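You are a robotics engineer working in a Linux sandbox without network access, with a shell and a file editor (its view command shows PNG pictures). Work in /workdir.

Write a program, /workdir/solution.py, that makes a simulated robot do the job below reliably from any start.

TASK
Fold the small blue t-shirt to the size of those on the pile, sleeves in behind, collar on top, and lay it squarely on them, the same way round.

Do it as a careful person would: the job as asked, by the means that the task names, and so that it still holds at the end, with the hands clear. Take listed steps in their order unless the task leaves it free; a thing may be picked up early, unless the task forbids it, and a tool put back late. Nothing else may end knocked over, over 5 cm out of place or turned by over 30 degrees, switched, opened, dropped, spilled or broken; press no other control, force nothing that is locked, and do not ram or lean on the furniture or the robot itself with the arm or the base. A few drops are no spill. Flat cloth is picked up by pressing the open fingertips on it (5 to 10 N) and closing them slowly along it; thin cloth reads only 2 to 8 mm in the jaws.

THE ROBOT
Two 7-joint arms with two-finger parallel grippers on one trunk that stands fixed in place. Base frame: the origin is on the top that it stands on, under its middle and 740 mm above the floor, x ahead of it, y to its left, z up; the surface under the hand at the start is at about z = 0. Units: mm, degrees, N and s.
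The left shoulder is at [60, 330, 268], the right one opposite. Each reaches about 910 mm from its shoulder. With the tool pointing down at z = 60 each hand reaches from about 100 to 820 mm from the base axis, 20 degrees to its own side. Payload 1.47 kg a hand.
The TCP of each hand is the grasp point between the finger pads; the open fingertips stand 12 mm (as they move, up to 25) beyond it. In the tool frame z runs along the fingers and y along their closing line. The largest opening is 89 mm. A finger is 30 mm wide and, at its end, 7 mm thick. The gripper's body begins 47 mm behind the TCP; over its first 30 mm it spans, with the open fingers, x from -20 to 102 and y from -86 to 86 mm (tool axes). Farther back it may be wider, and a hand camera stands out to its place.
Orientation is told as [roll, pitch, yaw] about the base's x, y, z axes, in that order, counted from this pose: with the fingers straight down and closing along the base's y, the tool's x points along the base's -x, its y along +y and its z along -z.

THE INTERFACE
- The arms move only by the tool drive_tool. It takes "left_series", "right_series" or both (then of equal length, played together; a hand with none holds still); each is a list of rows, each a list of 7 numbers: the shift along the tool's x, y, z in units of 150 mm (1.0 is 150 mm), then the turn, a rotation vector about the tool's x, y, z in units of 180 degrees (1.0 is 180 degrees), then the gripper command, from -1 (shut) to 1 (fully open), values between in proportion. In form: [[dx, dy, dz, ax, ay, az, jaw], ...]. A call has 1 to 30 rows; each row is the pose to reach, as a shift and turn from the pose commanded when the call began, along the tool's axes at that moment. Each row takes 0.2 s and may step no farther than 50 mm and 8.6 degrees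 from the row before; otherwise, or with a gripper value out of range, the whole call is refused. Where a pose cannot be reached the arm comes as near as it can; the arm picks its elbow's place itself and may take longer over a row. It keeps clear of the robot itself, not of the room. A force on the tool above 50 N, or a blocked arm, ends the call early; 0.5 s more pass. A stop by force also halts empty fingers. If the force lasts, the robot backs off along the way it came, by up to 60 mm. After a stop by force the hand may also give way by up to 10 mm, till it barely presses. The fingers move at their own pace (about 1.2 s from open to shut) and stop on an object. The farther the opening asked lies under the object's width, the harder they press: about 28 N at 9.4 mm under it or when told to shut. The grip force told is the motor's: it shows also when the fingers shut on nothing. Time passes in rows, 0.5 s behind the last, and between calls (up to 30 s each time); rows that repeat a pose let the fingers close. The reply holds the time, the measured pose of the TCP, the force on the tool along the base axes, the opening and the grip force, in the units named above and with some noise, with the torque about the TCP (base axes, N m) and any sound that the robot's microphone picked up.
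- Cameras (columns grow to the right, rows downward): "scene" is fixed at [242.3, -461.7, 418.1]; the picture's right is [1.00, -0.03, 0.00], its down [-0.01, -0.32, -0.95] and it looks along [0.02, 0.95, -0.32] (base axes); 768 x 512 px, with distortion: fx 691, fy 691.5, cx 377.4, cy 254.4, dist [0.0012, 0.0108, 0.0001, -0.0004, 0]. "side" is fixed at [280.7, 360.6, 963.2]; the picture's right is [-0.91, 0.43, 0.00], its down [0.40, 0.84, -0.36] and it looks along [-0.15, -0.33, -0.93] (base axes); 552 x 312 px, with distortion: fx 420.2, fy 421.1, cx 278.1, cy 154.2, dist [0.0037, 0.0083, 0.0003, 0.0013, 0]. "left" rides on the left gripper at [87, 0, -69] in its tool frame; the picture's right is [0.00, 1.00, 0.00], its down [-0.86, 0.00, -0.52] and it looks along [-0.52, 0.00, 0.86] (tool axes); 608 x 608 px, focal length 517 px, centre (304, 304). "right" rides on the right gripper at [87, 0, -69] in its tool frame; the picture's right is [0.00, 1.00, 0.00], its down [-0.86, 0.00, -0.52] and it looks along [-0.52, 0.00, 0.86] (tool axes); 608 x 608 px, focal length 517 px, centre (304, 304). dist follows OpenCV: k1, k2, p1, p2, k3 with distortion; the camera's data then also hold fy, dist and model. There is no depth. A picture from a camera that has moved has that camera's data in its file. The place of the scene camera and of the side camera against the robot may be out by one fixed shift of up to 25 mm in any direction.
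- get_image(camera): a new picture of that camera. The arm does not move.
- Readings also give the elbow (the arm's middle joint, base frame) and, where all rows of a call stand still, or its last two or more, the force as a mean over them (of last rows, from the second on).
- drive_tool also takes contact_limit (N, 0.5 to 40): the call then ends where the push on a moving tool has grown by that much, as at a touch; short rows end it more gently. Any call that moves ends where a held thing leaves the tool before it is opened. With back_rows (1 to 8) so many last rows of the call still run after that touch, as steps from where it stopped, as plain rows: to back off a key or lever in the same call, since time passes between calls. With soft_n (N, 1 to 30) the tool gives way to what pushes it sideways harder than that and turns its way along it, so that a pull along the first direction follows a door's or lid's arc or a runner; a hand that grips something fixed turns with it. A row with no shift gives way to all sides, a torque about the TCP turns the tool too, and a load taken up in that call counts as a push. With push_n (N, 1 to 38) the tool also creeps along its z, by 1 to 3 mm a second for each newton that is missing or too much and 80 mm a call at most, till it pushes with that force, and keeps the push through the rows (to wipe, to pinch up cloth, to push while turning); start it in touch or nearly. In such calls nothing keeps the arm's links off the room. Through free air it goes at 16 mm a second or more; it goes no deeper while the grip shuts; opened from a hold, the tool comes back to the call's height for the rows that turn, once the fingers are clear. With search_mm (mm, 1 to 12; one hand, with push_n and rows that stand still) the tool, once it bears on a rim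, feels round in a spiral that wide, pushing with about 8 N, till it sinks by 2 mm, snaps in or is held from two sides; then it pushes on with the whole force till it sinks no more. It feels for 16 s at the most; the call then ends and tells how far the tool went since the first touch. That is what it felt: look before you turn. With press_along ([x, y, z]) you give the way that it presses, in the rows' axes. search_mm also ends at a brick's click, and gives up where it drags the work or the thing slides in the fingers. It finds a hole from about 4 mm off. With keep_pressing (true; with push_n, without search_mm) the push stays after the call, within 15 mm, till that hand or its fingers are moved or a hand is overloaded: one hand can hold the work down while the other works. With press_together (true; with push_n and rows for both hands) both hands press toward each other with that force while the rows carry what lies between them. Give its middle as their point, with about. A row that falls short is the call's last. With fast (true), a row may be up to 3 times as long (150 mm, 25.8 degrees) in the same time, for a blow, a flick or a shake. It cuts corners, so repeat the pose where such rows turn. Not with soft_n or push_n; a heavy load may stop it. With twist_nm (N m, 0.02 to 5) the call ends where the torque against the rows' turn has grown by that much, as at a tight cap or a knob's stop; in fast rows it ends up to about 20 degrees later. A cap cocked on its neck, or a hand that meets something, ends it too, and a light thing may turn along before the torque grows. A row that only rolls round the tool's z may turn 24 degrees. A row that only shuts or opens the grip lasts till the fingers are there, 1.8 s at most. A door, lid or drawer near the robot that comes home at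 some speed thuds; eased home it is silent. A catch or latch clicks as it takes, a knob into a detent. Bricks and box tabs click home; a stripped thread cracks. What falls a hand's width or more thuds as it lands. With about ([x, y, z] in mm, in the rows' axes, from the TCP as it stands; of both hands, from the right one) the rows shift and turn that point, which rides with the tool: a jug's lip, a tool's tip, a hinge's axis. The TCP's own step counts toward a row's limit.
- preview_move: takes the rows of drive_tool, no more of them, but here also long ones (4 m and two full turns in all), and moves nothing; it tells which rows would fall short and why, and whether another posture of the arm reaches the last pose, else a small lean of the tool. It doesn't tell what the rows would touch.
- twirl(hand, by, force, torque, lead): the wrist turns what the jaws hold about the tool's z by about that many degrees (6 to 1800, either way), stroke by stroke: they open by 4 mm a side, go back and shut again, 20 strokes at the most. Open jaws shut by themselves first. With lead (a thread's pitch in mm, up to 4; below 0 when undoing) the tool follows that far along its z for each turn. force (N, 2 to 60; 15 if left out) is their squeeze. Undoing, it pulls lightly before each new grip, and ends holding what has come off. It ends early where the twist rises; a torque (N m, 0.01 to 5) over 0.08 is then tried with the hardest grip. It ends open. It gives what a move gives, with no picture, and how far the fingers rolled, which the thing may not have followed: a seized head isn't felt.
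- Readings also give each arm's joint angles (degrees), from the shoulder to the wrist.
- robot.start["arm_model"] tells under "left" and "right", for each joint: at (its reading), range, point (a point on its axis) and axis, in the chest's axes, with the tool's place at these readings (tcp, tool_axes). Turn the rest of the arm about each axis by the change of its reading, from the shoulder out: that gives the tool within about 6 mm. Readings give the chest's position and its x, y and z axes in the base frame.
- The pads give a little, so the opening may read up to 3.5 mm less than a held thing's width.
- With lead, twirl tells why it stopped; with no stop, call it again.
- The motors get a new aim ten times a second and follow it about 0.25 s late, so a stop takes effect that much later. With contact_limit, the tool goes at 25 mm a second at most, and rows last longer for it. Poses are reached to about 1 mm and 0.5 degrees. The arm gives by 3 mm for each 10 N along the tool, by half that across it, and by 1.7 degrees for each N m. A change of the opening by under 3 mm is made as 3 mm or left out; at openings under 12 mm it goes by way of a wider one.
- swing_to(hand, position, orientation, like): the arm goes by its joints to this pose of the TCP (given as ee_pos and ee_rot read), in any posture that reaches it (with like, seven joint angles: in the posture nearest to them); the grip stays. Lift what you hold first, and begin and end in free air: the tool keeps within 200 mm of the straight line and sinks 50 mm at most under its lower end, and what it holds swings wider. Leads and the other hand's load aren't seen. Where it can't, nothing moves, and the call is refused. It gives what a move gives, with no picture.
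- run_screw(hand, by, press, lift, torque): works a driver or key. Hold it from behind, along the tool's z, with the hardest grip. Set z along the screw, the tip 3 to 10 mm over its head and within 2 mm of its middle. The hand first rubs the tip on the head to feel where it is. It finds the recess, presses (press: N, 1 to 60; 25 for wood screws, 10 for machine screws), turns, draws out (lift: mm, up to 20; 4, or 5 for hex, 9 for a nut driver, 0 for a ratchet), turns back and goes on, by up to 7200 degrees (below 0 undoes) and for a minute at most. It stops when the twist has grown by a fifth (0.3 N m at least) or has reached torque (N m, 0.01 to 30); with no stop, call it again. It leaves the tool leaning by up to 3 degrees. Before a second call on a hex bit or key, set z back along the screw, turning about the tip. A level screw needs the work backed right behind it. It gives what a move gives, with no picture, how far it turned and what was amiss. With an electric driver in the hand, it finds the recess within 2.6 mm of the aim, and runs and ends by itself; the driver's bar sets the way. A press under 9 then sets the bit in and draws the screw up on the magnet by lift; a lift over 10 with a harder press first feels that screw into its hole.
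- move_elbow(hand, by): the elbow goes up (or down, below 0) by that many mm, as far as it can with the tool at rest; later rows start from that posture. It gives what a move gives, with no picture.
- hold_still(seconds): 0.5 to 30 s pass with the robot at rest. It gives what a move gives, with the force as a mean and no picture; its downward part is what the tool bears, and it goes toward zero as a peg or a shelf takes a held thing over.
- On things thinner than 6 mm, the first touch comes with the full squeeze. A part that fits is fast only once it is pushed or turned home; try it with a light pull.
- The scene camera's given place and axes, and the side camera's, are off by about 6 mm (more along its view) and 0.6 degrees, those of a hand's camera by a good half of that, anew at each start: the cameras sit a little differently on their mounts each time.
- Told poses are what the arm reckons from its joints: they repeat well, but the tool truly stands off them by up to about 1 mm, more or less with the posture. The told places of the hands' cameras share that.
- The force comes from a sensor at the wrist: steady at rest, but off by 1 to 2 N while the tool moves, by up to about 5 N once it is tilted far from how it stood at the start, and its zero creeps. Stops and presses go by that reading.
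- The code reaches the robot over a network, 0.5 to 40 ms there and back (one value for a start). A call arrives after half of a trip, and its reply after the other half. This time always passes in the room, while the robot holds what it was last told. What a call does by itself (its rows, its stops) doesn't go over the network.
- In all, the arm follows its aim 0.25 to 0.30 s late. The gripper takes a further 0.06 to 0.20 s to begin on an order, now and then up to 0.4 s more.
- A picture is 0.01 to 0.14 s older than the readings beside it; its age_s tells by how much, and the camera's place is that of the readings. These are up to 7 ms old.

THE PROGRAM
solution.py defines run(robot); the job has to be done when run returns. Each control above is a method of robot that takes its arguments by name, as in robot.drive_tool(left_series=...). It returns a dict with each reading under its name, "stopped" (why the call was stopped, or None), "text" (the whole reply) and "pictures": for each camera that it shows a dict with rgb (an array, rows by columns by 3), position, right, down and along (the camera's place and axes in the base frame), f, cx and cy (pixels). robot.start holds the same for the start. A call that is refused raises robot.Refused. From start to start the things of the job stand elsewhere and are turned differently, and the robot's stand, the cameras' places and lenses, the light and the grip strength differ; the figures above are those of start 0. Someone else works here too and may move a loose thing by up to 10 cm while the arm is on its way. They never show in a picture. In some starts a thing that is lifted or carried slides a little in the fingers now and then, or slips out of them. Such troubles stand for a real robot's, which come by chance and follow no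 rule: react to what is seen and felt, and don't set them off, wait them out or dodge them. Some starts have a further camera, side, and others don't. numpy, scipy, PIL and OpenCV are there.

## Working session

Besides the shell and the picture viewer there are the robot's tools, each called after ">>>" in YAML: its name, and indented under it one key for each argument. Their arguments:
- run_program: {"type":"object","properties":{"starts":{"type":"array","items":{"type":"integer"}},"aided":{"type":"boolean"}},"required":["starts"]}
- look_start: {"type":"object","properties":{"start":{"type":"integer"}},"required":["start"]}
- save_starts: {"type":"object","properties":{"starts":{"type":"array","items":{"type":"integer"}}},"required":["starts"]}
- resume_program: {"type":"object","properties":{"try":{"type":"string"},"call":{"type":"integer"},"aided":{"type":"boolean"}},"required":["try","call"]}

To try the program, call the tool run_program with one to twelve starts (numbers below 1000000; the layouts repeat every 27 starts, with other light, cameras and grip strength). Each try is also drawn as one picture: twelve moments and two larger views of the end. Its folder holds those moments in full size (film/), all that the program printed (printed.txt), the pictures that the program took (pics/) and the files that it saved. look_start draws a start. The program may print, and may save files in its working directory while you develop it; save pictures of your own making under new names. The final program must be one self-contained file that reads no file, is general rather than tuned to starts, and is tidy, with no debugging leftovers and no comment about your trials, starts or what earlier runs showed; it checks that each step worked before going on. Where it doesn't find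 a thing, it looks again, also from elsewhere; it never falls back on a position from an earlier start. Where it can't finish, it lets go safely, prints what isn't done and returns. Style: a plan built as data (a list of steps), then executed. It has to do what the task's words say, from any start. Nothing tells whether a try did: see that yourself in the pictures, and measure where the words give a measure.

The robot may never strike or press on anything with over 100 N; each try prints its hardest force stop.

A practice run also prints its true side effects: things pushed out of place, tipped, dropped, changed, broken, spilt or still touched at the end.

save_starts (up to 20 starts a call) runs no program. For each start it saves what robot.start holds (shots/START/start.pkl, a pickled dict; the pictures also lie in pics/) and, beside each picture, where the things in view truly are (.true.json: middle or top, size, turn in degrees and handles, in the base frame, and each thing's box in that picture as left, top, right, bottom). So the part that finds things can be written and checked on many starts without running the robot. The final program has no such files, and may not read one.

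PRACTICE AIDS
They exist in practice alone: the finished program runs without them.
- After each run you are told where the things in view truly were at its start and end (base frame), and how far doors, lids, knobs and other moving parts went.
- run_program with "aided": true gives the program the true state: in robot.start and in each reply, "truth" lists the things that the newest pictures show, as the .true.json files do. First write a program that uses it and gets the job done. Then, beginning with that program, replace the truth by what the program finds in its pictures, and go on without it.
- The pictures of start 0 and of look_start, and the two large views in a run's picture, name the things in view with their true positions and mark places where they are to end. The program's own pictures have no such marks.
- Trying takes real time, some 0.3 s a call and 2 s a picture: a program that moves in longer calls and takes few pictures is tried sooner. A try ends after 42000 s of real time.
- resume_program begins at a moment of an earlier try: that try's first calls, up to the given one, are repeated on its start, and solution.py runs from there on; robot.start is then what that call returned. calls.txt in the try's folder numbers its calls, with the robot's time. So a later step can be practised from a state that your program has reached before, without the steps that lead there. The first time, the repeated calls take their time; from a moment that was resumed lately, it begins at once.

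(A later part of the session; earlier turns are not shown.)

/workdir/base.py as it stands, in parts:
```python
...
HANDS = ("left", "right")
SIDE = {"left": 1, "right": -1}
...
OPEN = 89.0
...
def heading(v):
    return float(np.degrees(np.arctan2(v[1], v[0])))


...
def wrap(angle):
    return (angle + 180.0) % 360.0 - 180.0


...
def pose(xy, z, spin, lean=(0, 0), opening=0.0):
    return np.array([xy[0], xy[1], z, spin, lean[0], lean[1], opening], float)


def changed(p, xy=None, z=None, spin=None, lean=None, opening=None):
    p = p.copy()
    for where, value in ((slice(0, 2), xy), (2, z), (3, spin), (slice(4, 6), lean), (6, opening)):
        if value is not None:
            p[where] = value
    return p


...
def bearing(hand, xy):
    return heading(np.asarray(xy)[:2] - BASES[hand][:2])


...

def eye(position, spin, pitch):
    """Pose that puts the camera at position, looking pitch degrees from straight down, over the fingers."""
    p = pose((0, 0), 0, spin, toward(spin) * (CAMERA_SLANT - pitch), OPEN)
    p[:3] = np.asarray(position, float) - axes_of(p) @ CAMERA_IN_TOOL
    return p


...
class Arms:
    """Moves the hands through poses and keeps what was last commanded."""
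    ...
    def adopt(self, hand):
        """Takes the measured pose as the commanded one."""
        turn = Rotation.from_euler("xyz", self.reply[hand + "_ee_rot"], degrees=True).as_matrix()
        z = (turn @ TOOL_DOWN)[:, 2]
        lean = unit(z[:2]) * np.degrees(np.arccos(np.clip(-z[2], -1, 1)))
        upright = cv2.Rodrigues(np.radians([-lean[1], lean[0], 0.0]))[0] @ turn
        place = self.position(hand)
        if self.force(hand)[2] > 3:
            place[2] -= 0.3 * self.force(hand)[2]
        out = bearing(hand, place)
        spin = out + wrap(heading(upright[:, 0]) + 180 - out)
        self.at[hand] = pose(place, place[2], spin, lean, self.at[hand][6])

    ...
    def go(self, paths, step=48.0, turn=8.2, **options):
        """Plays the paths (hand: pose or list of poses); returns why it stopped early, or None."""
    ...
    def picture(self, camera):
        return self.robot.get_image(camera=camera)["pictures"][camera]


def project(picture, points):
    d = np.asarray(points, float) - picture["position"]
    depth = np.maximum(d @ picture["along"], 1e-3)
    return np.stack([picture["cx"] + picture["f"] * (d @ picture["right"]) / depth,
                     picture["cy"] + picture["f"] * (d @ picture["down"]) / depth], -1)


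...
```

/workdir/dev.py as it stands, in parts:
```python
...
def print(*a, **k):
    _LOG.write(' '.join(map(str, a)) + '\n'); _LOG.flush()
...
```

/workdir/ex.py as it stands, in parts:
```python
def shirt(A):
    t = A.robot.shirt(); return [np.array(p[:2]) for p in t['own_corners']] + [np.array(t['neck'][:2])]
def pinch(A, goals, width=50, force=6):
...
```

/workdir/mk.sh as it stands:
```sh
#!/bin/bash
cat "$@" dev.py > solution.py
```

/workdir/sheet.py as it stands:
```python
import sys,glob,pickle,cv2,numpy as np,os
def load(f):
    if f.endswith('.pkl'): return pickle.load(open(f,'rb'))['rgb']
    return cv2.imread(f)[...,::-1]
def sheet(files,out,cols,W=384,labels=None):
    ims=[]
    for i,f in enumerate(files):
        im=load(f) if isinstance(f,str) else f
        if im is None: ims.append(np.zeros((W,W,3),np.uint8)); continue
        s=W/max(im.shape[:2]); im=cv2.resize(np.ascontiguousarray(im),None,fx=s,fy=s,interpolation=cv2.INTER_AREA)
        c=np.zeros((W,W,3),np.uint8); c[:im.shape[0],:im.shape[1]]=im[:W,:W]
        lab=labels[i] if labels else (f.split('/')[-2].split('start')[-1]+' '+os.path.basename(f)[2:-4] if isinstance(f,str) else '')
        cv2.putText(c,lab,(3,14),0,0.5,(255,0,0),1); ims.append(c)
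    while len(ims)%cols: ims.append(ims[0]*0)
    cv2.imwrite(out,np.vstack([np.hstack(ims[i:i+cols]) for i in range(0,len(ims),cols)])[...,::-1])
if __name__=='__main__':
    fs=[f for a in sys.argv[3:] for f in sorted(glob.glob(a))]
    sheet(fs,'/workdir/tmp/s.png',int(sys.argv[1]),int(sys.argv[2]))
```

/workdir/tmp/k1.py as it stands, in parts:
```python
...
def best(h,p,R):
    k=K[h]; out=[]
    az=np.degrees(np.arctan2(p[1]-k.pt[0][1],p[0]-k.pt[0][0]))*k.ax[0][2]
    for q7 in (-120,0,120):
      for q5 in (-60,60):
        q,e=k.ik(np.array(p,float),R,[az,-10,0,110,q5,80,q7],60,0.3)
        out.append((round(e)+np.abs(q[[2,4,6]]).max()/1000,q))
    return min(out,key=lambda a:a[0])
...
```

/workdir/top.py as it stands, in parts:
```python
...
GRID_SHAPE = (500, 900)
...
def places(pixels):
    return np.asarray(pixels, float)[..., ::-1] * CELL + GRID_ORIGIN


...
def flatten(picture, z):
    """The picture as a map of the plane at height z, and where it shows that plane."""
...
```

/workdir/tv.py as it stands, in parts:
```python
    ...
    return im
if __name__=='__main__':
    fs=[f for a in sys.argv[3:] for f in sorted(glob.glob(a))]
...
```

View /workdir/tmp/s.png

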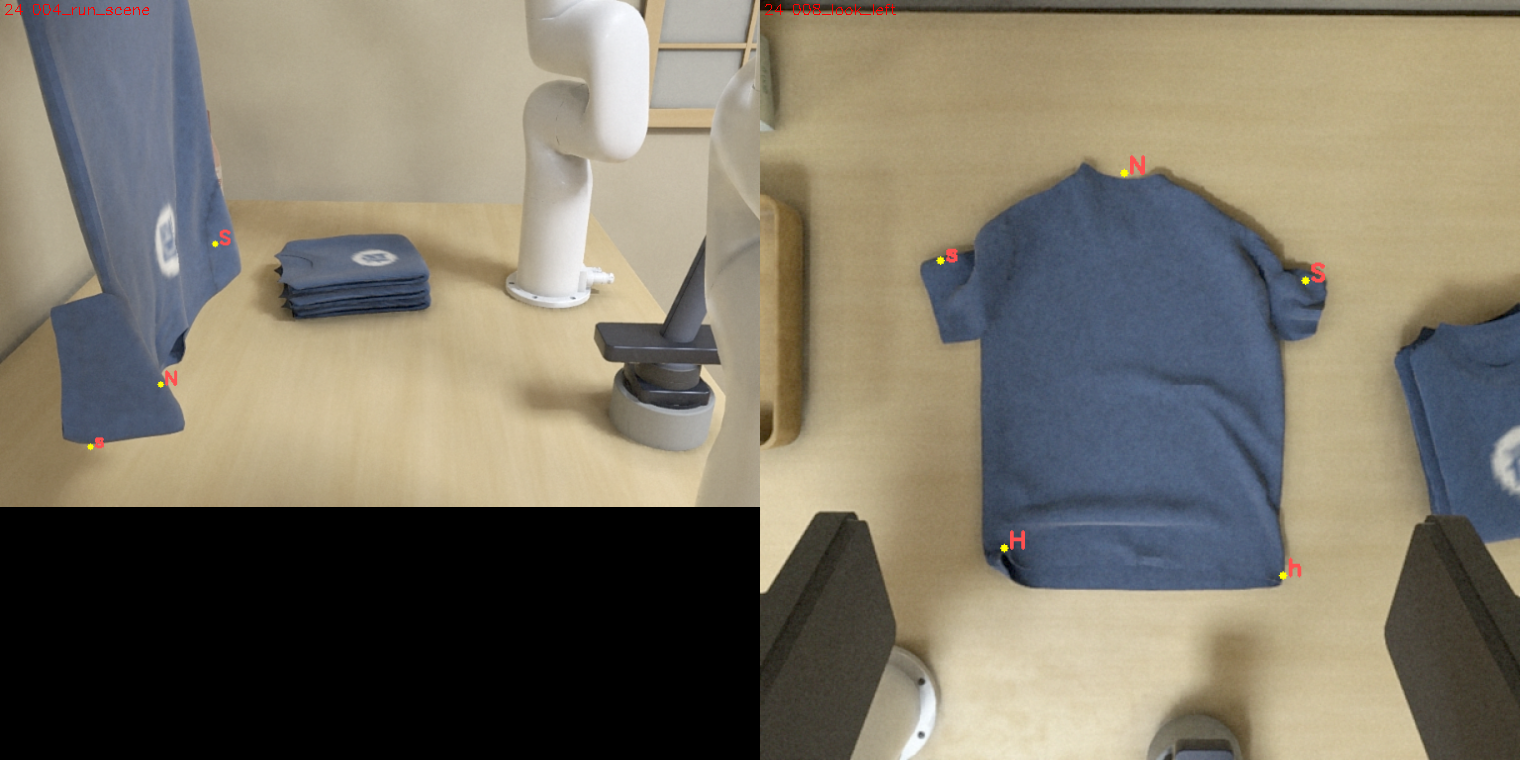

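```bash
cd /workdir; cat > mv.py <<'E'
"""mv.py COLS x0 x1 y0 y1 scale files: metric top maps"""
import sys,glob,pickle
exec(open('/workdir/base.py').read())
def metric(P,x0,x1,y0,y1,s,z=5,truth=True):
    v,u=np.indices((int((x1-x0)*s),int((y1-y0)*s)))
    X=np.dstack([x1-v/s,y1-u/s,u*0+z]); im=cv2.remap(P['rgb'],project(P,X).astype(np.float32),None,cv2.INTER_CUBIC)
    im=(255*np.clip(im/255.*1.25,0,1)**0.8).astype(np.uint8)
    for x in range(int(np.ceil(x0/50)*50),int(x1),50):
        cv2.putText(im,str(x),(0,int((x1-x)*s)+4),0,0.4,(200,0,0),1)
        for y in range(int(np.ceil(y0/50)*50),int(y1),50): cv2.circle(im,(int((y1-y)*s),int((x1-x)*s)),1,(255,0,0),-1)
    for y in range(int(np.ceil(y0/50)*50),int(y1),50): cv2.putText(im,str(y),(int((y1-y)*s)-12,im.shape[0]-3),0,0.4,(200,0,0),1)
    for t in (P.get('truth') or []) if truth else []:
        if t['name'].startswith('small'):
            for p,l in zip(t['own_corners']+[t['neck']],'hHsSN'):
                q=(int((y1-p[1])*s),int((x1-p[0])*s)); cv2.circle(im,q,2,(255,255,0),-1); cv2.putText(im,l,(q[0]+3,q[1]),0,0.45,(255,255,0),1)
    return im
if __name__=='__main__':
    cols=int(sys.argv[1]); a=list(map(float,sys.argv[2:7])); fs=[f for g in sys.argv[7:] for f in sorted(glob.glob(g))]
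    ims=[metric(pickle.load(open(f,'rb')),*a) for f in fs]
    for im,f in zip(ims,fs): cv2.putText(im,f.split('/')[-2]+' '+f.split('/')[-1][2:5],(40,14),0,0.5,(255,0,0),1)
    while len(ims)%cols: ims.append(ims[0]*0)
    cv2.imwrite('/workdir/tmp/s.png',np.vstack([np.hstack(ims[i:i+cols]) for i in range(0,len(ims),cols)])[...,::-1])
E
python mv.py 1 150 680 -200 340 1.8 runs/008_start24/v_008*; ls runs/008_start24/film; cat runs/008_start24/calls.txt | tail -12
```

```text
00_0s.png
01_7s.png
02_7s.png
03_14s.png
04_23s.png
05_30s.png
06_30s.png
07_36s.png
08_36s.png
09_42s.png
10_42s.png
11_44s.png
12 22.8 s drive_tool
13 24.3 s drive_tool
14 26.4 s drive_tool
15 26.4 s get_image
16 29.6 s drive_tool
17 32.9 s drive_tool
18 35.7 s drive_tool
19 35.7 s get_image
20 40.1 s drive_tool
21 42.1 s drive_tool
22 44.0 s drive_tool
23 44.0 s get_image
```

View /workdir/tmp/s.png

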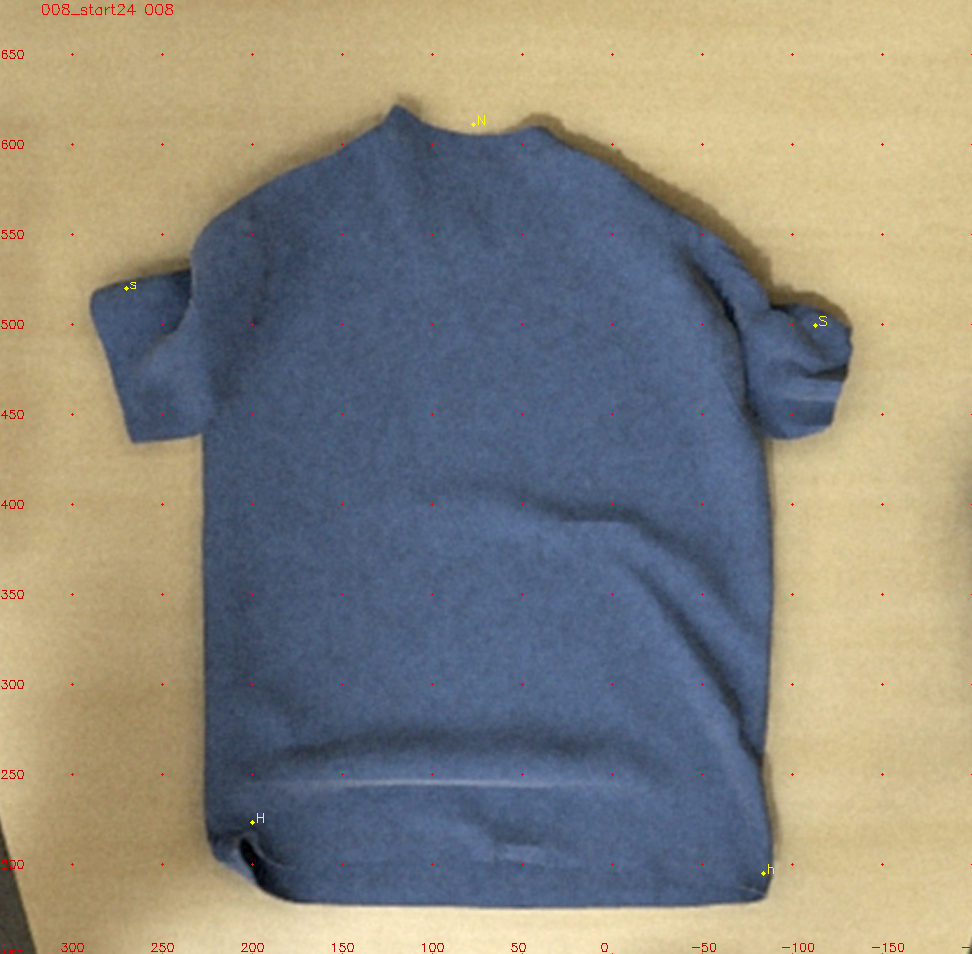

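View /workdir/runs/008_start24/film.png

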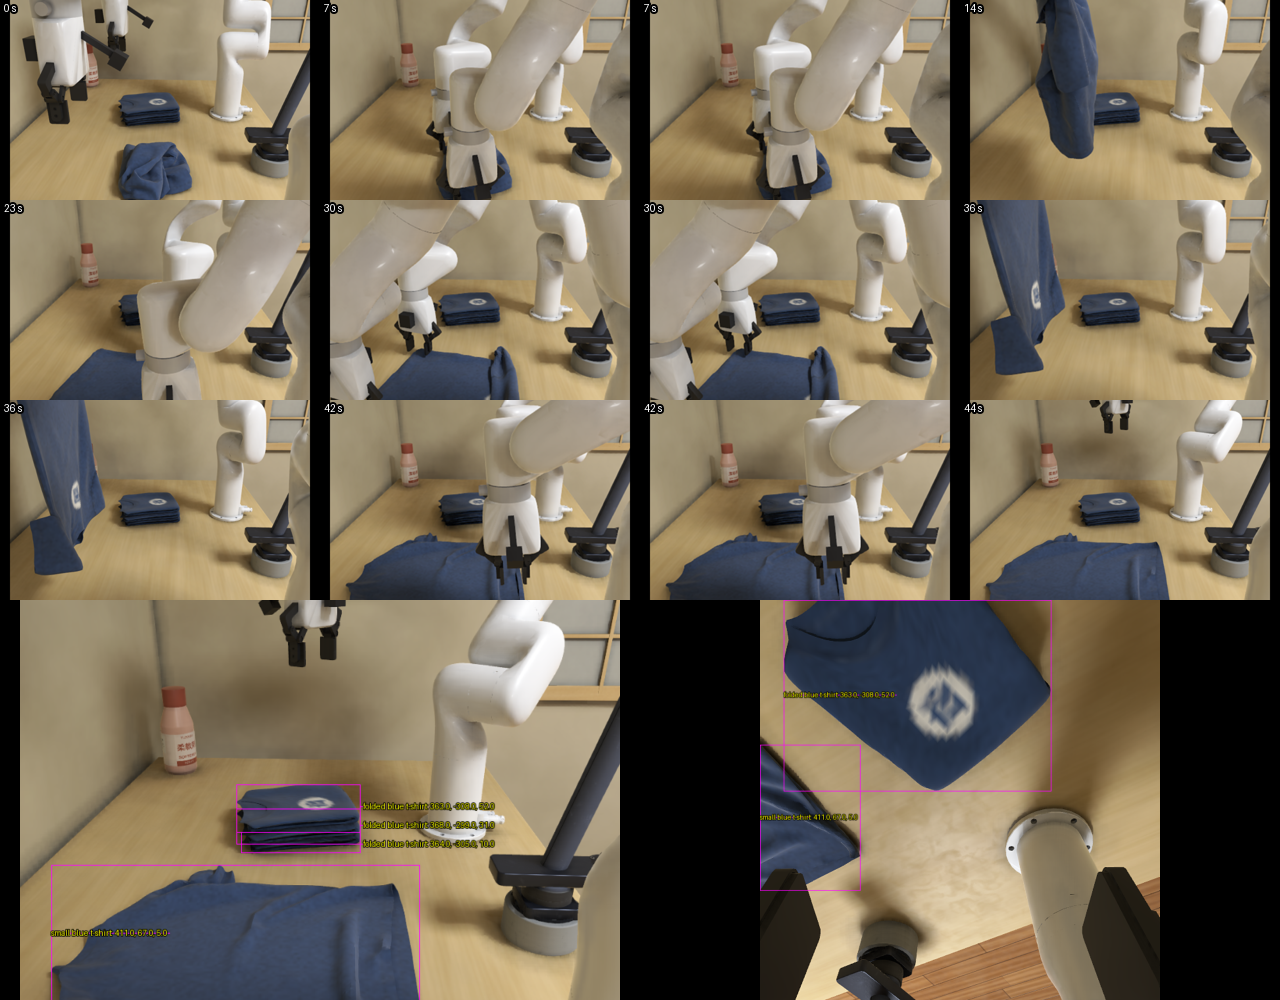

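```bash
cd /workdir; python - <<'E'
import pickle,json,numpy as np
for s in range(27):
    S=pickle.load(open(f'shots/{s}/start.pkl','rb'))
    print(s,np.round(S['left_ee_pos']),np.round(S['left_ee_rot']),round(S['left_joint angles'][6]),np.round(S['right_ee_pos']),np.round(S['right_ee_rot']),round(S['right_joint angles'][6]))
print([(j['range']) for j in S['arm_model']['left']['joints']] if 'joints' in S['arm_model']['left'] else S['arm_model']['left'])
E
cat > e6.py <<'E'
def run(robot):
    A = Arms(robot); T = robot.start['truth']
    c = np.array(T[0]['centre']); pile = np.array([t for t in T if t['name'].startswith('folded')][0]['centre'])
    wide = {'left': eye([370, 300, 680], 0, 0), 'right': eye([370, -280, 680], 0, 0)}
    A.go({h: [changed(A.at[h], xy=wide[h][:2] + [40, 0], z=420, spin=A.at[h][3] * 0.6), wide[h]] for h in HANDS}, turn=20, step=90, fast=True)
    A.picture('left'); A.picture('right')
    A.go({'right': eye([pile[0], pile[1], 480], 0, 0)}, turn=20, step=90, fast=True); A.picture('right')
    park = {h: pose((330, 330 * SIDE[h]), 400, 0, opening=OPEN) for h in HANDS}
    A.go({'right': park['right']}, turn=20, step=90, fast=True)
    A.go({'left': eye([370, 10, 680], 0, 0)}, turn=20, step=90, fast=True); A.picture('left')
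    A.go({'left': eye([c[0], c[1], 480], 0, 0)}, turn=20, step=90, fast=True); A.picture('left')
E
./mk.sh base.py top.py e6.py
```

```text
0 [367. 513. 352.] [-0.  0.  0.] 147 [462.  35. 346.] [0. 0. 0.] -137
1 [429. 174. 282.] [0. 0. 0.] -154 [ 428. -177.  279.] [-0.  0. -0.] -140
2 [389. -44. 320.] [0. 0. 0.] -131 [ 334. -370.  351.] [ 0.  0. -0.] 148
3 [412. 213. 288.] [ 0. -0.  0.] -136 [ 449. -113.  255.] [0. 0. 0.] -151
4 [462. -14. 353.] [0. 0. 0.] -138 [ 411. -492.  321.] [-0. -0.  0.] 143
5 [410. 492. 282.] [0. 0. 0.] 150 [521.  28. 263.] [0. 0. 0.] -139
6 [406. 491. 294.] [ 0.  0. -0.] 146 [462. -26. 364.] [0. 0. 0.] -142
7 [478. 434. 303.] [ 0. -0. -0.] 124 [495. -26. 340.] [ 0. -0.  0.] -143
8 [413. 208. 319.] [0. 0. 0.] -145 [ 368. -135.  322.] [0. 0. 0.] -138
9 [354. 400. 345.] [0. 0. 0.] 148 [463.  12. 363.] [ 0.  0. -0.] -138
10 [462.  19. 338.] [0. 0. 0.] -142 [ 425. -448.  364.] [ 0.  0. -0.] 151
11 [414. 445. 334.] [0. 0. 0.] 150 [462.  30. 316.] [0. 0. 0.] -137
12 [359. 156. 338.] [-0.  0. -0.] -138 [ 350. -176.  345.] [-0.  0. -0.] -138
13 [373. 382. 300.] [ 0.  0. -0.] 155 [463.  17. 335.] [ 0.  0. -0.] -138
14 [351. 303. 325.] [ 0.  0. -0.] -148 [389. -40. 317.] [0. 0. 0.] -139
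15 [415. 205. 322.] [0. 0. 0.] -155 [ 438. -150.  298.] [ 0.  0. -0.] -141
16 [394. 505. 352.] [0. 0. 0.] 151 [463. -16. 280.] [0. 0. 0.] -141
17 [529.  97. 261.] [0. 0. 0.] -150 [ 460. -313.  265.] [0. 0. 0.] -154
18 [424. 187. 263.] [ 0. -0. -0.] -154 [ 443. -133.  284.] [0. 0. 0.] -149
19 [359. 156. 320.] [0. 0. 0.] -138 [ 360. -154.  345.] [-0.  0. -0.] -140
20 [439. 425. 266.] [0. 0. 0.] 157 [386. -64. 331.] [0. 0. 0.] -142
21 [375. 111. 308.] [0. 0. 0.] -138 [ 408. -342.  282.] [-0.  0.  0.] 129
22 [405. 224. 271.] [0. 0. 0.] -156 [ 371. -127.  303.] [0. 0. 0.] -140
23 [409. 494. 280.] [0. 0. 0.] 145 [463.   1. 353.] [0. 0. 0.] -140
24 [452. 204. 264.] [0. 0. 0.] -146 [ 435. -157.  283.] [-0.  0.  0.] -141
25 [490.   2. 301.] [ 0. -0.  0.] -140 [ 438. -441.  312.] [0. 0. 0.] 148
26 [418. 419. 342.] [-0.  0.  0.] 153 [459. -58. 342.] [0. 0. 0.] -146
{'at': [-55.32, -26.16, 32.23, 118.84, 13.67, 84.02, 152.7], 'range': [[-175.0, 175.0], [-116.0, 118.0], [-175.0, 175.0], [-3.0, 181.0], [-175.0, 175.0], [-95.0, 178.0], [-175.0, 175.0]], 'point': [[60.0, 330.0, 0.0], [60.0, 330.0, 0.0], [-13.5, 223.8, 263.0], [32.2, 240.6, 282.6], [350.4, 384.2, 321.1], [350.4, 384.2, 321.1], [417.7, 418.9, 223.9]], 'axis': [[0.0, 0.0, -1.0], [-0.8223, 0.569, 0.0], [0.2509, 0.3625, -0.8976], [-0.4232, 0.875, 0.2352], [-0.8837, -0.4559, 0.1062], [-0.4585, 0.8887, 0.0001], [0.0019, 0.0009, 1.0]], 'slides': [False, False, False, False, False, False, False], 'tcp': [417.4, 418.8, 74.1], 'tool_axes': [[-1.0, 0.0002, 0.0019], [0.0002, 1.0, -0.0009], [-0.0019, -0.0009, -1.0]]}
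```

```bash
cd /workdir; python - <<'E'
s=open('base.py').read()
s=s.replace("""        out = bearing(hand, place)
        spin = out + wrap(heading(upright[:, 0]) + 180 - out)
""","""        wound = bearing(hand, place) + SIDE[hand] * self.reply[hand + "_joint angles"][6]
        spin = wound + wrap(heading(upright[:, 0]) + 180 - wound)
""")
open('base.py','w').write(s)
E
./mk.sh base.py top.py e6.py
```

```text
(no output)
```

>>> run_program:
  starts: [27,28,29,30,31,32,33,34,35,36,37,42]
  aided: true

```text
start 27: the program ran to its end; ended at 10 s after 10 calls; force stops 0; side effects: none; picture: runs/009_start27/film.png
truly, at the start (base frame, mm): small blue t-shirt middle [292.0, 147.0, 26.0], its own corners (two of the hem, then the upper outer ends) [[309.0, 139.0, 1.0], [279.0, 199.0, 1.0], [260.0, 237.0, 5.0], [353.0, 70.0, 1.0]], the middle of its top edge [299.0, 262.0, 1.0], 24% lying open; folded blue t-shirt middle [315.0, -107.0, 52.0], turned -70.0 degrees; folded blue t-shirt middle [318.0, -103.0, 31.0], turned -68.0 degrees; folded blue t-shirt middle [316.0, -109.0, 10.0], turned -71.0 degrees; clothes basket middle [354.0, 660.0, 25.0], turned -90.0 degrees; washing powder box middle [599.0, 670.0, 65.0], turned -85.0 degrees
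truly, at the end (base frame, mm): small blue t-shirt middle [292.0, 147.0, 26.0], its own corners (two of the hem, then the upper outer ends) [[309.0, 139.0, 1.0], [279.0, 199.0, 1.0], [260.0, 237.0, 5.0], [353.0, 70.0, 1.0]], the middle of its top edge [299.0, 262.0, 1.0], 24% lying open; folded blue t-shirt middle [315.0, -107.0, 52.0], turned -70.0 degrees; folded blue t-shirt middle [318.0, -103.0, 31.0], turned -68.0 degrees; softener bottle middle [587.0, -500.0, 105.0], turned -100.0 degrees; folded blue t-shirt middle [316.0, -109.0, 10.0], turned -71.0 degrees

start 28: the program ran to its end; ended at 8 s after 10 calls; force stops 0; side effects: none; picture: runs/009_start28/film.png
truly, at the start (base frame, mm): small blue t-shirt middle [250.0, -51.0, 26.0], its own corners (two of the hem, then the upper outer ends) [[269.0, -52.0, 1.0], [219.0, -8.0, 1.0], [187.0, 20.0, 5.0], [335.0, -101.0, 1.0]], the middle of its top edge [214.0, 58.0, 1.0], 24% lying open; folded blue t-shirt middle [369.0, -292.0, 52.0], turned -72.0 degrees; folded blue t-shirt middle [373.0, -286.0, 31.0], turned -70.0 degrees; folded blue t-shirt middle [370.0, -292.0, 10.0], turned -73.0 degrees
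truly, at the end (base frame, mm): small blue t-shirt middle [250.0, -51.0, 26.0], its own corners (two of the hem, then the upper outer ends) [[269.0, -52.0, 1.0], [219.0, -8.0, 1.0], [187.0, 20.0, 5.0], [335.0, -101.0, 1.0]], the middle of its top edge [214.0, 58.0, 1.0], 24% lying open; folded blue t-shirt middle [369.0, -292.0, 52.0], turned -72.0 degrees; folded blue t-shirt middle [373.0, -286.0, 31.0], turned -70.0 degrees; folded blue t-shirt middle [370.0, -292.0, 10.0], turned -73.0 degrees

start 29: the program ran to its end; ended at 9 s after 10 calls; force stops 0; side effects: none; picture: runs/009_start29/film.png
truly, at the start (base frame, mm): small blue t-shirt middle [351.0, -131.0, 26.0], its own corners (two of the hem, then the upper outer ends) [[367.0, -141.0, 1.0], [345.0, -78.0, 1.0], [330.0, -39.0, 5.0], [402.0, -215.0, 1.0]], the middle of its top edge [372.0, -18.0, 1.0], 23% lying open; folded blue t-shirt middle [228.0, -549.0, 52.0], turned -69.0 degrees; folded blue t-shirt middle [231.0, -545.0, 31.0], turned -68.0 degrees; folded blue t-shirt middle [229.0, -551.0, 10.0], turned -71.0 degrees; clothes basket middle [454.0, 310.0, 25.0], turned -90.0 degrees
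truly, at the end (base frame, mm): small blue t-shirt middle [351.0, -131.0, 26.0], its own corners (two of the hem, then the upper outer ends) [[367.0, -141.0, 1.0], [345.0, -78.0, 1.0], [330.0, -39.0, 5.0], [402.0, -215.0, 1.0]], the middle of its top edge [372.0, -18.0, 1.0], 23% lying open; folded blue t-shirt middle [228.0, -549.0, 52.0], turned -69.0 degrees; folded blue t-shirt middle [231.0, -545.0, 31.0], turned -68.0 degrees

start 30: the program ran to its end; ended at 8 s after 10 calls; force stops 0; side effects: none; picture: runs/009_start30/film.png
truly, at the start (base frame, mm): small blue t-shirt middle [343.0, 5.0, 26.0], its own corners (two of the hem, then the upper outer ends) [[358.0, -7.0, 1.0], [342.0, 58.0, 1.0], [331.0, 99.0, 5.0], [386.0, -84.0, 1.0]], the middle of its top edge [375.0, 115.0, 1.0], 24% lying open; folded blue t-shirt middle [378.0, -311.0, 52.0], turned -103.0 degrees; folded blue t-shirt middle [384.0, -314.0, 31.0], turned -102.0 degrees; folded blue t-shirt middle [377.0, -317.0, 10.0], turned -105.0 degrees; clothes basket middle [454.0, 510.0, 25.0], turned -90.0 degrees
truly, at the end (base frame, mm): small blue t-shirt middle [343.0, 5.0, 26.0], its own corners (two of the hem, then the upper outer ends) [[358.0, -7.0, 1.0], [342.0, 58.0, 1.0], [331.0, 99.0, 5.0], [386.0, -84.0, 1.0]], the middle of its top edge [375.0, 115.0, 1.0], 24% lying open; folded blue t-shirt middle [378.0, -311.0, 52.0], turned -103.0 degrees; folded blue t-shirt middle [384.0, -314.0, 31.0], turned -102.0 degrees; folded blue t-shirt middle [377.0, -317.0, 10.0], turned -105.0 degrees

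start 31: the program ran to its end; ended at 9 s after 10 calls; force stops 0; side effects: none; picture: runs/009_start31/film.png
truly, at the start (base frame, mm): small blue t-shirt middle [369.0, -155.0, 26.0], its own corners (two of the hem, then the upper outer ends) [[387.0, -161.0, 1.0], [351.0, -105.0, 1.0], [328.0, -69.0, 5.0], [437.0, -226.0, 1.0]], the middle of its top edge [364.0, -40.0, 1.0], 24% lying open; folded blue t-shirt middle [276.0, -517.0, 52.0], turned -105.0 degrees; folded blue t-shirt middle [281.0, -518.0, 31.0], turned -104.0 degrees; folded blue t-shirt middle [274.0, -521.0, 10.0], turned -107.0 degrees; clothes basket middle [454.0, 310.0, 25.0], turned -90.0 degrees
truly, at the end (base frame, mm): small blue t-shirt middle [369.0, -155.0, 26.0], its own corners (two of the hem, then the upper outer ends) [[387.0, -161.0, 1.0], [351.0, -105.0, 1.0], [328.0, -69.0, 5.0], [437.0, -226.0, 1.0]], the middle of its top edge [364.0, -40.0, 1.0], 24% lying open; folded blue t-shirt middle [276.0, -517.0, 52.0], turned -105.0 degrees; folded blue t-shirt middle [281.0, -518.0, 31.0], turned -104.0 degrees; folded blue t-shirt middle [274.0, -521.0, 10.0], turned -107.0 degrees

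start 32: the program ran to its end; ended at 10 s after 10 calls; force stops 0; side effects: none; picture: runs/009_start32/film.png
truly, at the start (base frame, mm): small blue t-shirt middle [401.0, 285.0, 26.0], its own corners (two of the hem, then the upper outer ends) [[419.0, 282.0, 1.0], [374.0, 331.0, 1.0], [344.0, 361.0, 5.0], [481.0, 228.0, 1.0]], the middle of its top edge [375.0, 397.0, 1.0], 24% lying open; folded blue t-shirt middle [231.0, 9.0, 52.0], turned -117.0 degrees; folded blue t-shirt middle [236.0, 15.0, 31.0], turned -116.0 degrees; clothes basket middle [454.0, 760.0, 25.0], turned -90.0 degrees
truly, at the end (base frame, mm): small blue t-shirt middle [401.0, 285.0, 26.0], its own corners (two of the hem, then the upper outer ends) [[419.0, 282.0, 1.0], [374.0, 331.0, 1.0], [344.0, 361.0, 5.0], [481.0, 228.0, 1.0]], the middle of its top edge [375.0, 397.0, 1.0], 24% lying open; folded blue t-shirt middle [231.0, 9.0, 52.0], turned -117.0 degrees

start 33: the program ran to its end; ended at 7 s after 10 calls; force stops 0; side effects: none; picture: runs/009_start33/film.png
truly, at the start (base frame, mm): small blue t-shirt middle [298.0, 57.0, 26.0], its own corners (two of the hem, then the upper outer ends) [[316.0, 53.0, 1.0], [273.0, 105.0, 1.0], [246.0, 137.0, 5.0], [375.0, -4.0, 1.0]], the middle of its top edge [278.0, 171.0, 1.0], 24% lying open; clothes basket middle [404.0, 610.0, 25.0], turned -90.0 degrees; folded blue t-shirt middle [335.0, -256.0, 52.0], turned -78.0 degrees; folded blue t-shirt middle [341.0, -245.0, 31.0], turned -76.0 degrees; folded blue t-shirt middle [337.0, -252.0, 10.0], turned -79.0 degrees; washing powder box middle [649.0, 620.0, 65.0], turned -85.0 degrees
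truly, at the end (base frame, mm): small blue t-shirt middle [298.0, 57.0, 26.0], its own corners (two of the hem, then the upper outer ends) [[316.0, 53.0, 1.0], [273.0, 105.0, 1.0], [246.0, 137.0, 5.0], [375.0, -4.0, 1.0]], the middle of its top edge [278.0, 171.0, 1.0], 24% lying open; folded blue t-shirt middle [335.0, -256.0, 52.0], turned -78.0 degrees; folded blue t-shirt middle [341.0, -245.0, 31.0], turned -76.0 degrees; folded blue t-shirt middle [337.0, -252.0, 10.0], turned -79.0 degrees

start 34: the program ran to its end; ended at 8 s after 10 calls; force stops 0; side effects: none; picture: runs/009_start34/film.png
truly, at the start (base frame, mm): small blue t-shirt middle [333.0, 174.0, 26.0], its own corners (two of the hem, then the upper outer ends) [[349.0, 164.0, 1.0], [327.0, 227.0, 1.0], [312.0, 266.0, 5.0], [384.0, 89.0, 1.0]], the middle of its top edge [354.0, 287.0, 1.0], 24% lying open; folded blue t-shirt middle [336.0, -209.0, 52.0], turned -109.0 degrees; folded blue t-shirt middle [342.0, -208.0, 31.0], turned -108.0 degrees; clothes basket middle [454.0, 610.0, 25.0], turned -90.0 degrees; folded blue t-shirt middle [334.0, -211.0, 10.0], turned -110.0 degrees
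truly, at the end (base frame, mm): small blue t-shirt middle [333.0, 174.0, 26.0], its own corners (two of the hem, then the upper outer ends) [[349.0, 164.0, 1.0], [327.0, 227.0, 1.0], [312.0, 266.0, 5.0], [384.0, 89.0, 1.0]], the middle of its top edge [354.0, 287.0, 1.0], 24% lying open; folded blue t-shirt middle [336.0, -209.0, 52.0], turned -109.0 degrees; folded blue t-shirt middle [342.0, -208.0, 31.0], turned -108.0 degrees; folded blue t-shirt middle [334.0, -211.0, 10.0], turned -110.0 degrees

start 35: the program ran to its end; ended at 8 s after 10 calls; force stops 0; side effects: none; picture: runs/009_start35/film.png
truly, at the start (base frame, mm): small blue t-shirt middle [296.0, 68.0, 26.0], its own corners (two of the hem, then the upper outer ends) [[313.0, 60.0, 1.0], [284.0, 120.0, 1.0], [266.0, 158.0, 5.0], [355.0, -11.0, 1.0]], the middle of its top edge [306.0, 183.0, 1.0], 23% lying open; folded blue t-shirt middle [448.0, -291.0, 52.0], turned -113.0 degrees; folded blue t-shirt middle [454.0, -287.0, 31.0], turned -112.0 degrees; folded blue t-shirt middle [446.0, -289.0, 10.0], turned -115.0 degrees; clothes basket middle [454.0, 510.0, 25.0], turned -90.0 degrees
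truly, at the end (base frame, mm): small blue t-shirt middle [296.0, 68.0, 26.0], its own corners (two of the hem, then the upper outer ends) [[313.0, 60.0, 1.0], [284.0, 120.0, 1.0], [266.0, 158.0, 5.0], [355.0, -11.0, 1.0]], the middle of its top edge [306.0, 183.0, 1.0], 23% lying open; folded blue t-shirt middle [448.0, -291.0, 52.0], turned -113.0 degrees; folded blue t-shirt middle [454.0, -287.0, 31.0], turned -112.0 degrees; folded blue t-shirt middle [446.0, -289.0, 10.0], turned -115.0 degrees

start 36: the program ran to its end; ended at 8 s after 10 calls; force stops 0; side effects: none; picture: runs/009_start36/film.png
truly, at the start (base frame, mm): small blue t-shirt middle [403.0, 135.0, 26.0], its own corners (two of the hem, then the upper outer ends) [[420.0, 127.0, 1.0], [388.0, 186.0, 1.0], [367.0, 223.0, 5.0], [466.0, 59.0, 1.0]], the middle of its top edge [406.0, 250.0, 1.0], 24% lying open; folded blue t-shirt middle [435.0, -130.0, 52.0], turned -111.0 degrees; folded blue t-shirt middle [440.0, -128.0, 31.0], turned -110.0 degrees; folded blue t-shirt middle [432.0, -130.0, 10.0], turned -112.0 degrees; clothes basket middle [454.0, 660.0, 25.0], turned -90.0 degrees
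truly, at the end (base frame, mm): small blue t-shirt middle [403.0, 135.0, 26.0], its own corners (two of the hem, then the upper outer ends) [[420.0, 127.0, 1.0], [388.0, 186.0, 1.0], [367.0, 223.0, 5.0], [466.0, 59.0, 1.0]], the middle of its top edge [406.0, 250.0, 1.0], 24% lying open; folded blue t-shirt middle [435.0, -130.0, 52.0], turned -111.0 degrees; folded blue t-shirt middle [440.0, -128.0, 31.0], turned -110.0 degrees; folded blue t-shirt middle [432.0, -130.0, 10.0], turned -112.0 degrees

start 37: the program ran to its end; ended at 9 s after 10 calls; force stops 0; side effects: none; picture: runs/009_start37/film.png
truly, at the start (base frame, mm): small blue t-shirt middle [346.0, -134.0, 26.0], its own corners (two of the hem, then the upper outer ends) [[360.0, -147.0, 1.0], [351.0, -81.0, 1.0], [346.0, -39.0, 5.0], [378.0, -227.0, 1.0]], the middle of its top edge [391.0, -28.0, 1.0], 24% lying open; folded blue t-shirt middle [232.0, -480.0, 52.0], turned -89.0 degrees; folded blue t-shirt middle [240.0, -474.0, 31.0], turned -88.0 degrees; clothes basket middle [454.0, 310.0, 25.0], turned -90.0 degrees
truly, at the end (base frame, mm): small blue t-shirt middle [346.0, -134.0, 26.0], its own corners (two of the hem, then the upper outer ends) [[360.0, -147.0, 1.0], [351.0, -81.0, 1.0], [346.0, -39.0, 5.0], [378.0, -227.0, 1.0]], the middle of its top edge [391.0, -28.0, 1.0], 24% lying open; folded blue t-shirt middle [232.0, -480.0, 52.0], turned -89.0 degrees; folded blue t-shirt middle [240.0, -474.0, 31.0], turned -88.0 degrees; folded blue t-shirt middle [232.0, -482.0, 10.0], turned -91.0 degrees

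start 42: the program ran to its end; ended at 8 s after 10 calls; force stops 0; side effects: none; picture: runs/009_start42/film.png
truly, at the start (base frame, mm): small blue t-shirt middle [162.0, 74.0, 26.0], its own corners (two of the hem, then the upper outer ends) [[179.0, 65.0, 1.0], [153.0, 127.0, 1.0], [136.0, 165.0, 5.0], [218.0, -7.0, 1.0]], the middle of its top edge [177.0, 188.0, 1.0], 24% lying open; folded blue t-shirt middle [280.0, -231.0, 52.0], turned -99.0 degrees; folded blue t-shirt middle [285.0, -233.0, 31.0], turned -98.0 degrees; folded blue t-shirt middle [279.0, -240.0, 10.0], turned -101.0 degrees; washing powder box middle [499.0, 520.0, 65.0], turned -85.0 degrees; clothes basket middle [254.0, 510.0, 25.0], turned -90.0 degrees
truly, at the end (base frame, mm): small blue t-shirt middle [162.0, 74.0, 26.0], its own corners (two of the hem, then the upper outer ends) [[179.0, 65.0, 1.0], [153.0, 127.0, 1.0], [136.0, 165.0, 5.0], [218.0, -7.0, 1.0]], the middle of its top edge [177.0, 188.0, 1.0], 24% lying open; folded blue t-shirt middle [280.0, -231.0, 52.0], turned -99.0 degrees; folded blue t-shirt middle [285.0, -233.0, 31.0], turned -98.0 degrees; folded blue t-shirt middle [279.0, -240.0, 10.0], turned -101.0 degrees
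```

```bash
cd /workdir; grep -h 'NOTE\|STOP' runs/009_*/log.txt | cut -c1-200; cat > tmp/m1.py <<'E'
import sys,glob,pickle
exec(open('/workdir/base.py').read()+open('/workdir/top.py').read())
from sheet import sheet
ims=[]
for d in sorted(glob.glob('/workdir/runs/009_*')):
    Ps=[pickle.load(open(f,'rb')) for f in sorted(glob.glob(d+'/v_*'))]
    out=np.zeros(GRID_SHAPE+(3,),np.uint8); best=np.full(GRID_SHAPE,1e9)
    r,c=np.indices(GRID_SHAPE); xy=places(np.dstack([c,r]))
    for P in (Ps[0],Ps[1],Ps[3]):
        rgb,seen=flatten(P,0); dist=np.linalg.norm(xy-P['position'][:2],axis=2); m=seen&(dist<best); out[m]=rgb[m]; best[m]=dist[m]
    ims.append(cv2.putText(cv2.resize(out[::-1,::-1][30:480,80:820],None,fx=.85,fy=.85),d[-2:],(5,20),0,0.7,(255,0,0),2))
cv2.imwrite('/workdir/tmp/s.png',np.vstack([np.hstack(ims[i:i+3]) for i in range(0,12,3)])[...,::-1])
E
PYTHONPATH=. python tmp/m1.py
```

```text
Traceback (most recent call last):
  File "/workdir/tmp/m1.py", line 2, in <module>
    exec(open('/workdir/base.py').read()+open('/workdir/top.py').read())
    ~~~~^^^^^^^^^^^^^^^^^^^^^^^^^^^^^^^^^^^^^^^^^^^^^^^^^^^^^^^^^^^^^^^^
  File "<string>", line 1, in <module>
ModuleNotFoundError: No module named 'cv2'
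```

View /workdir/tmp/s.png

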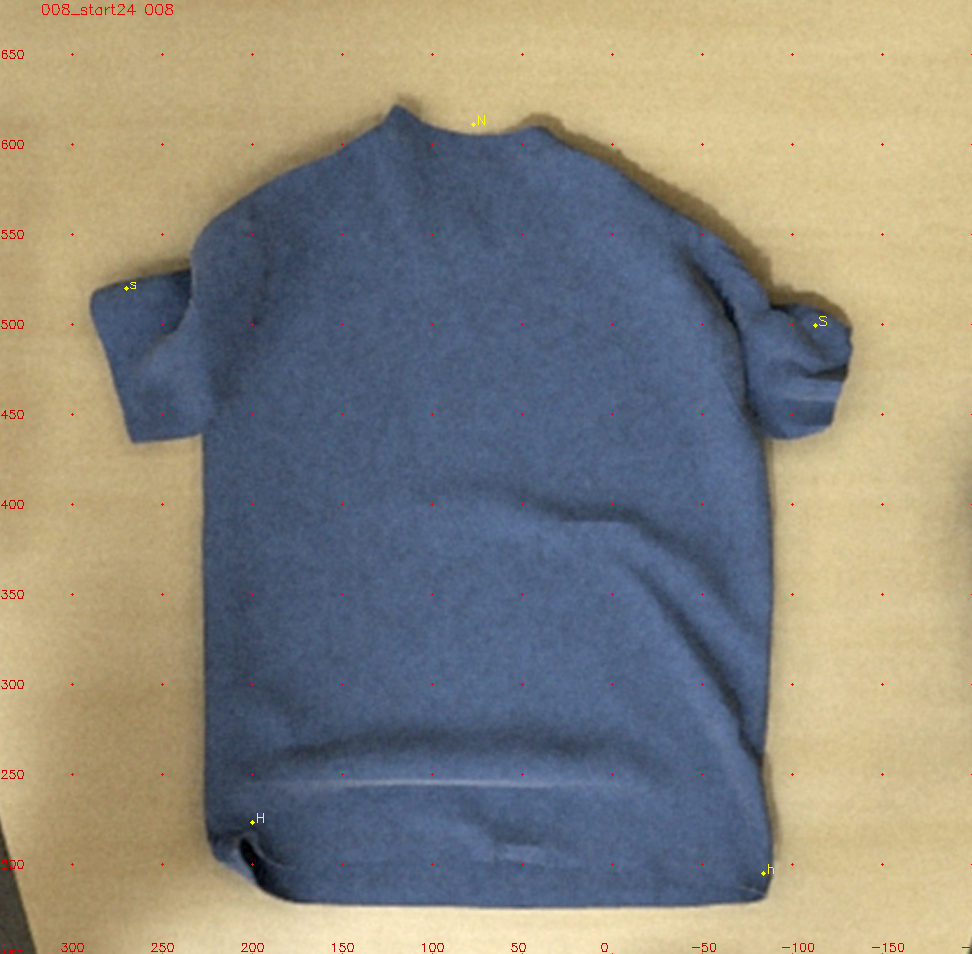

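```bash
cd /workdir; sed -i '/from sheet/d' tmp/m1.py; python tmp/m1.py
```

```text
(no output)
```

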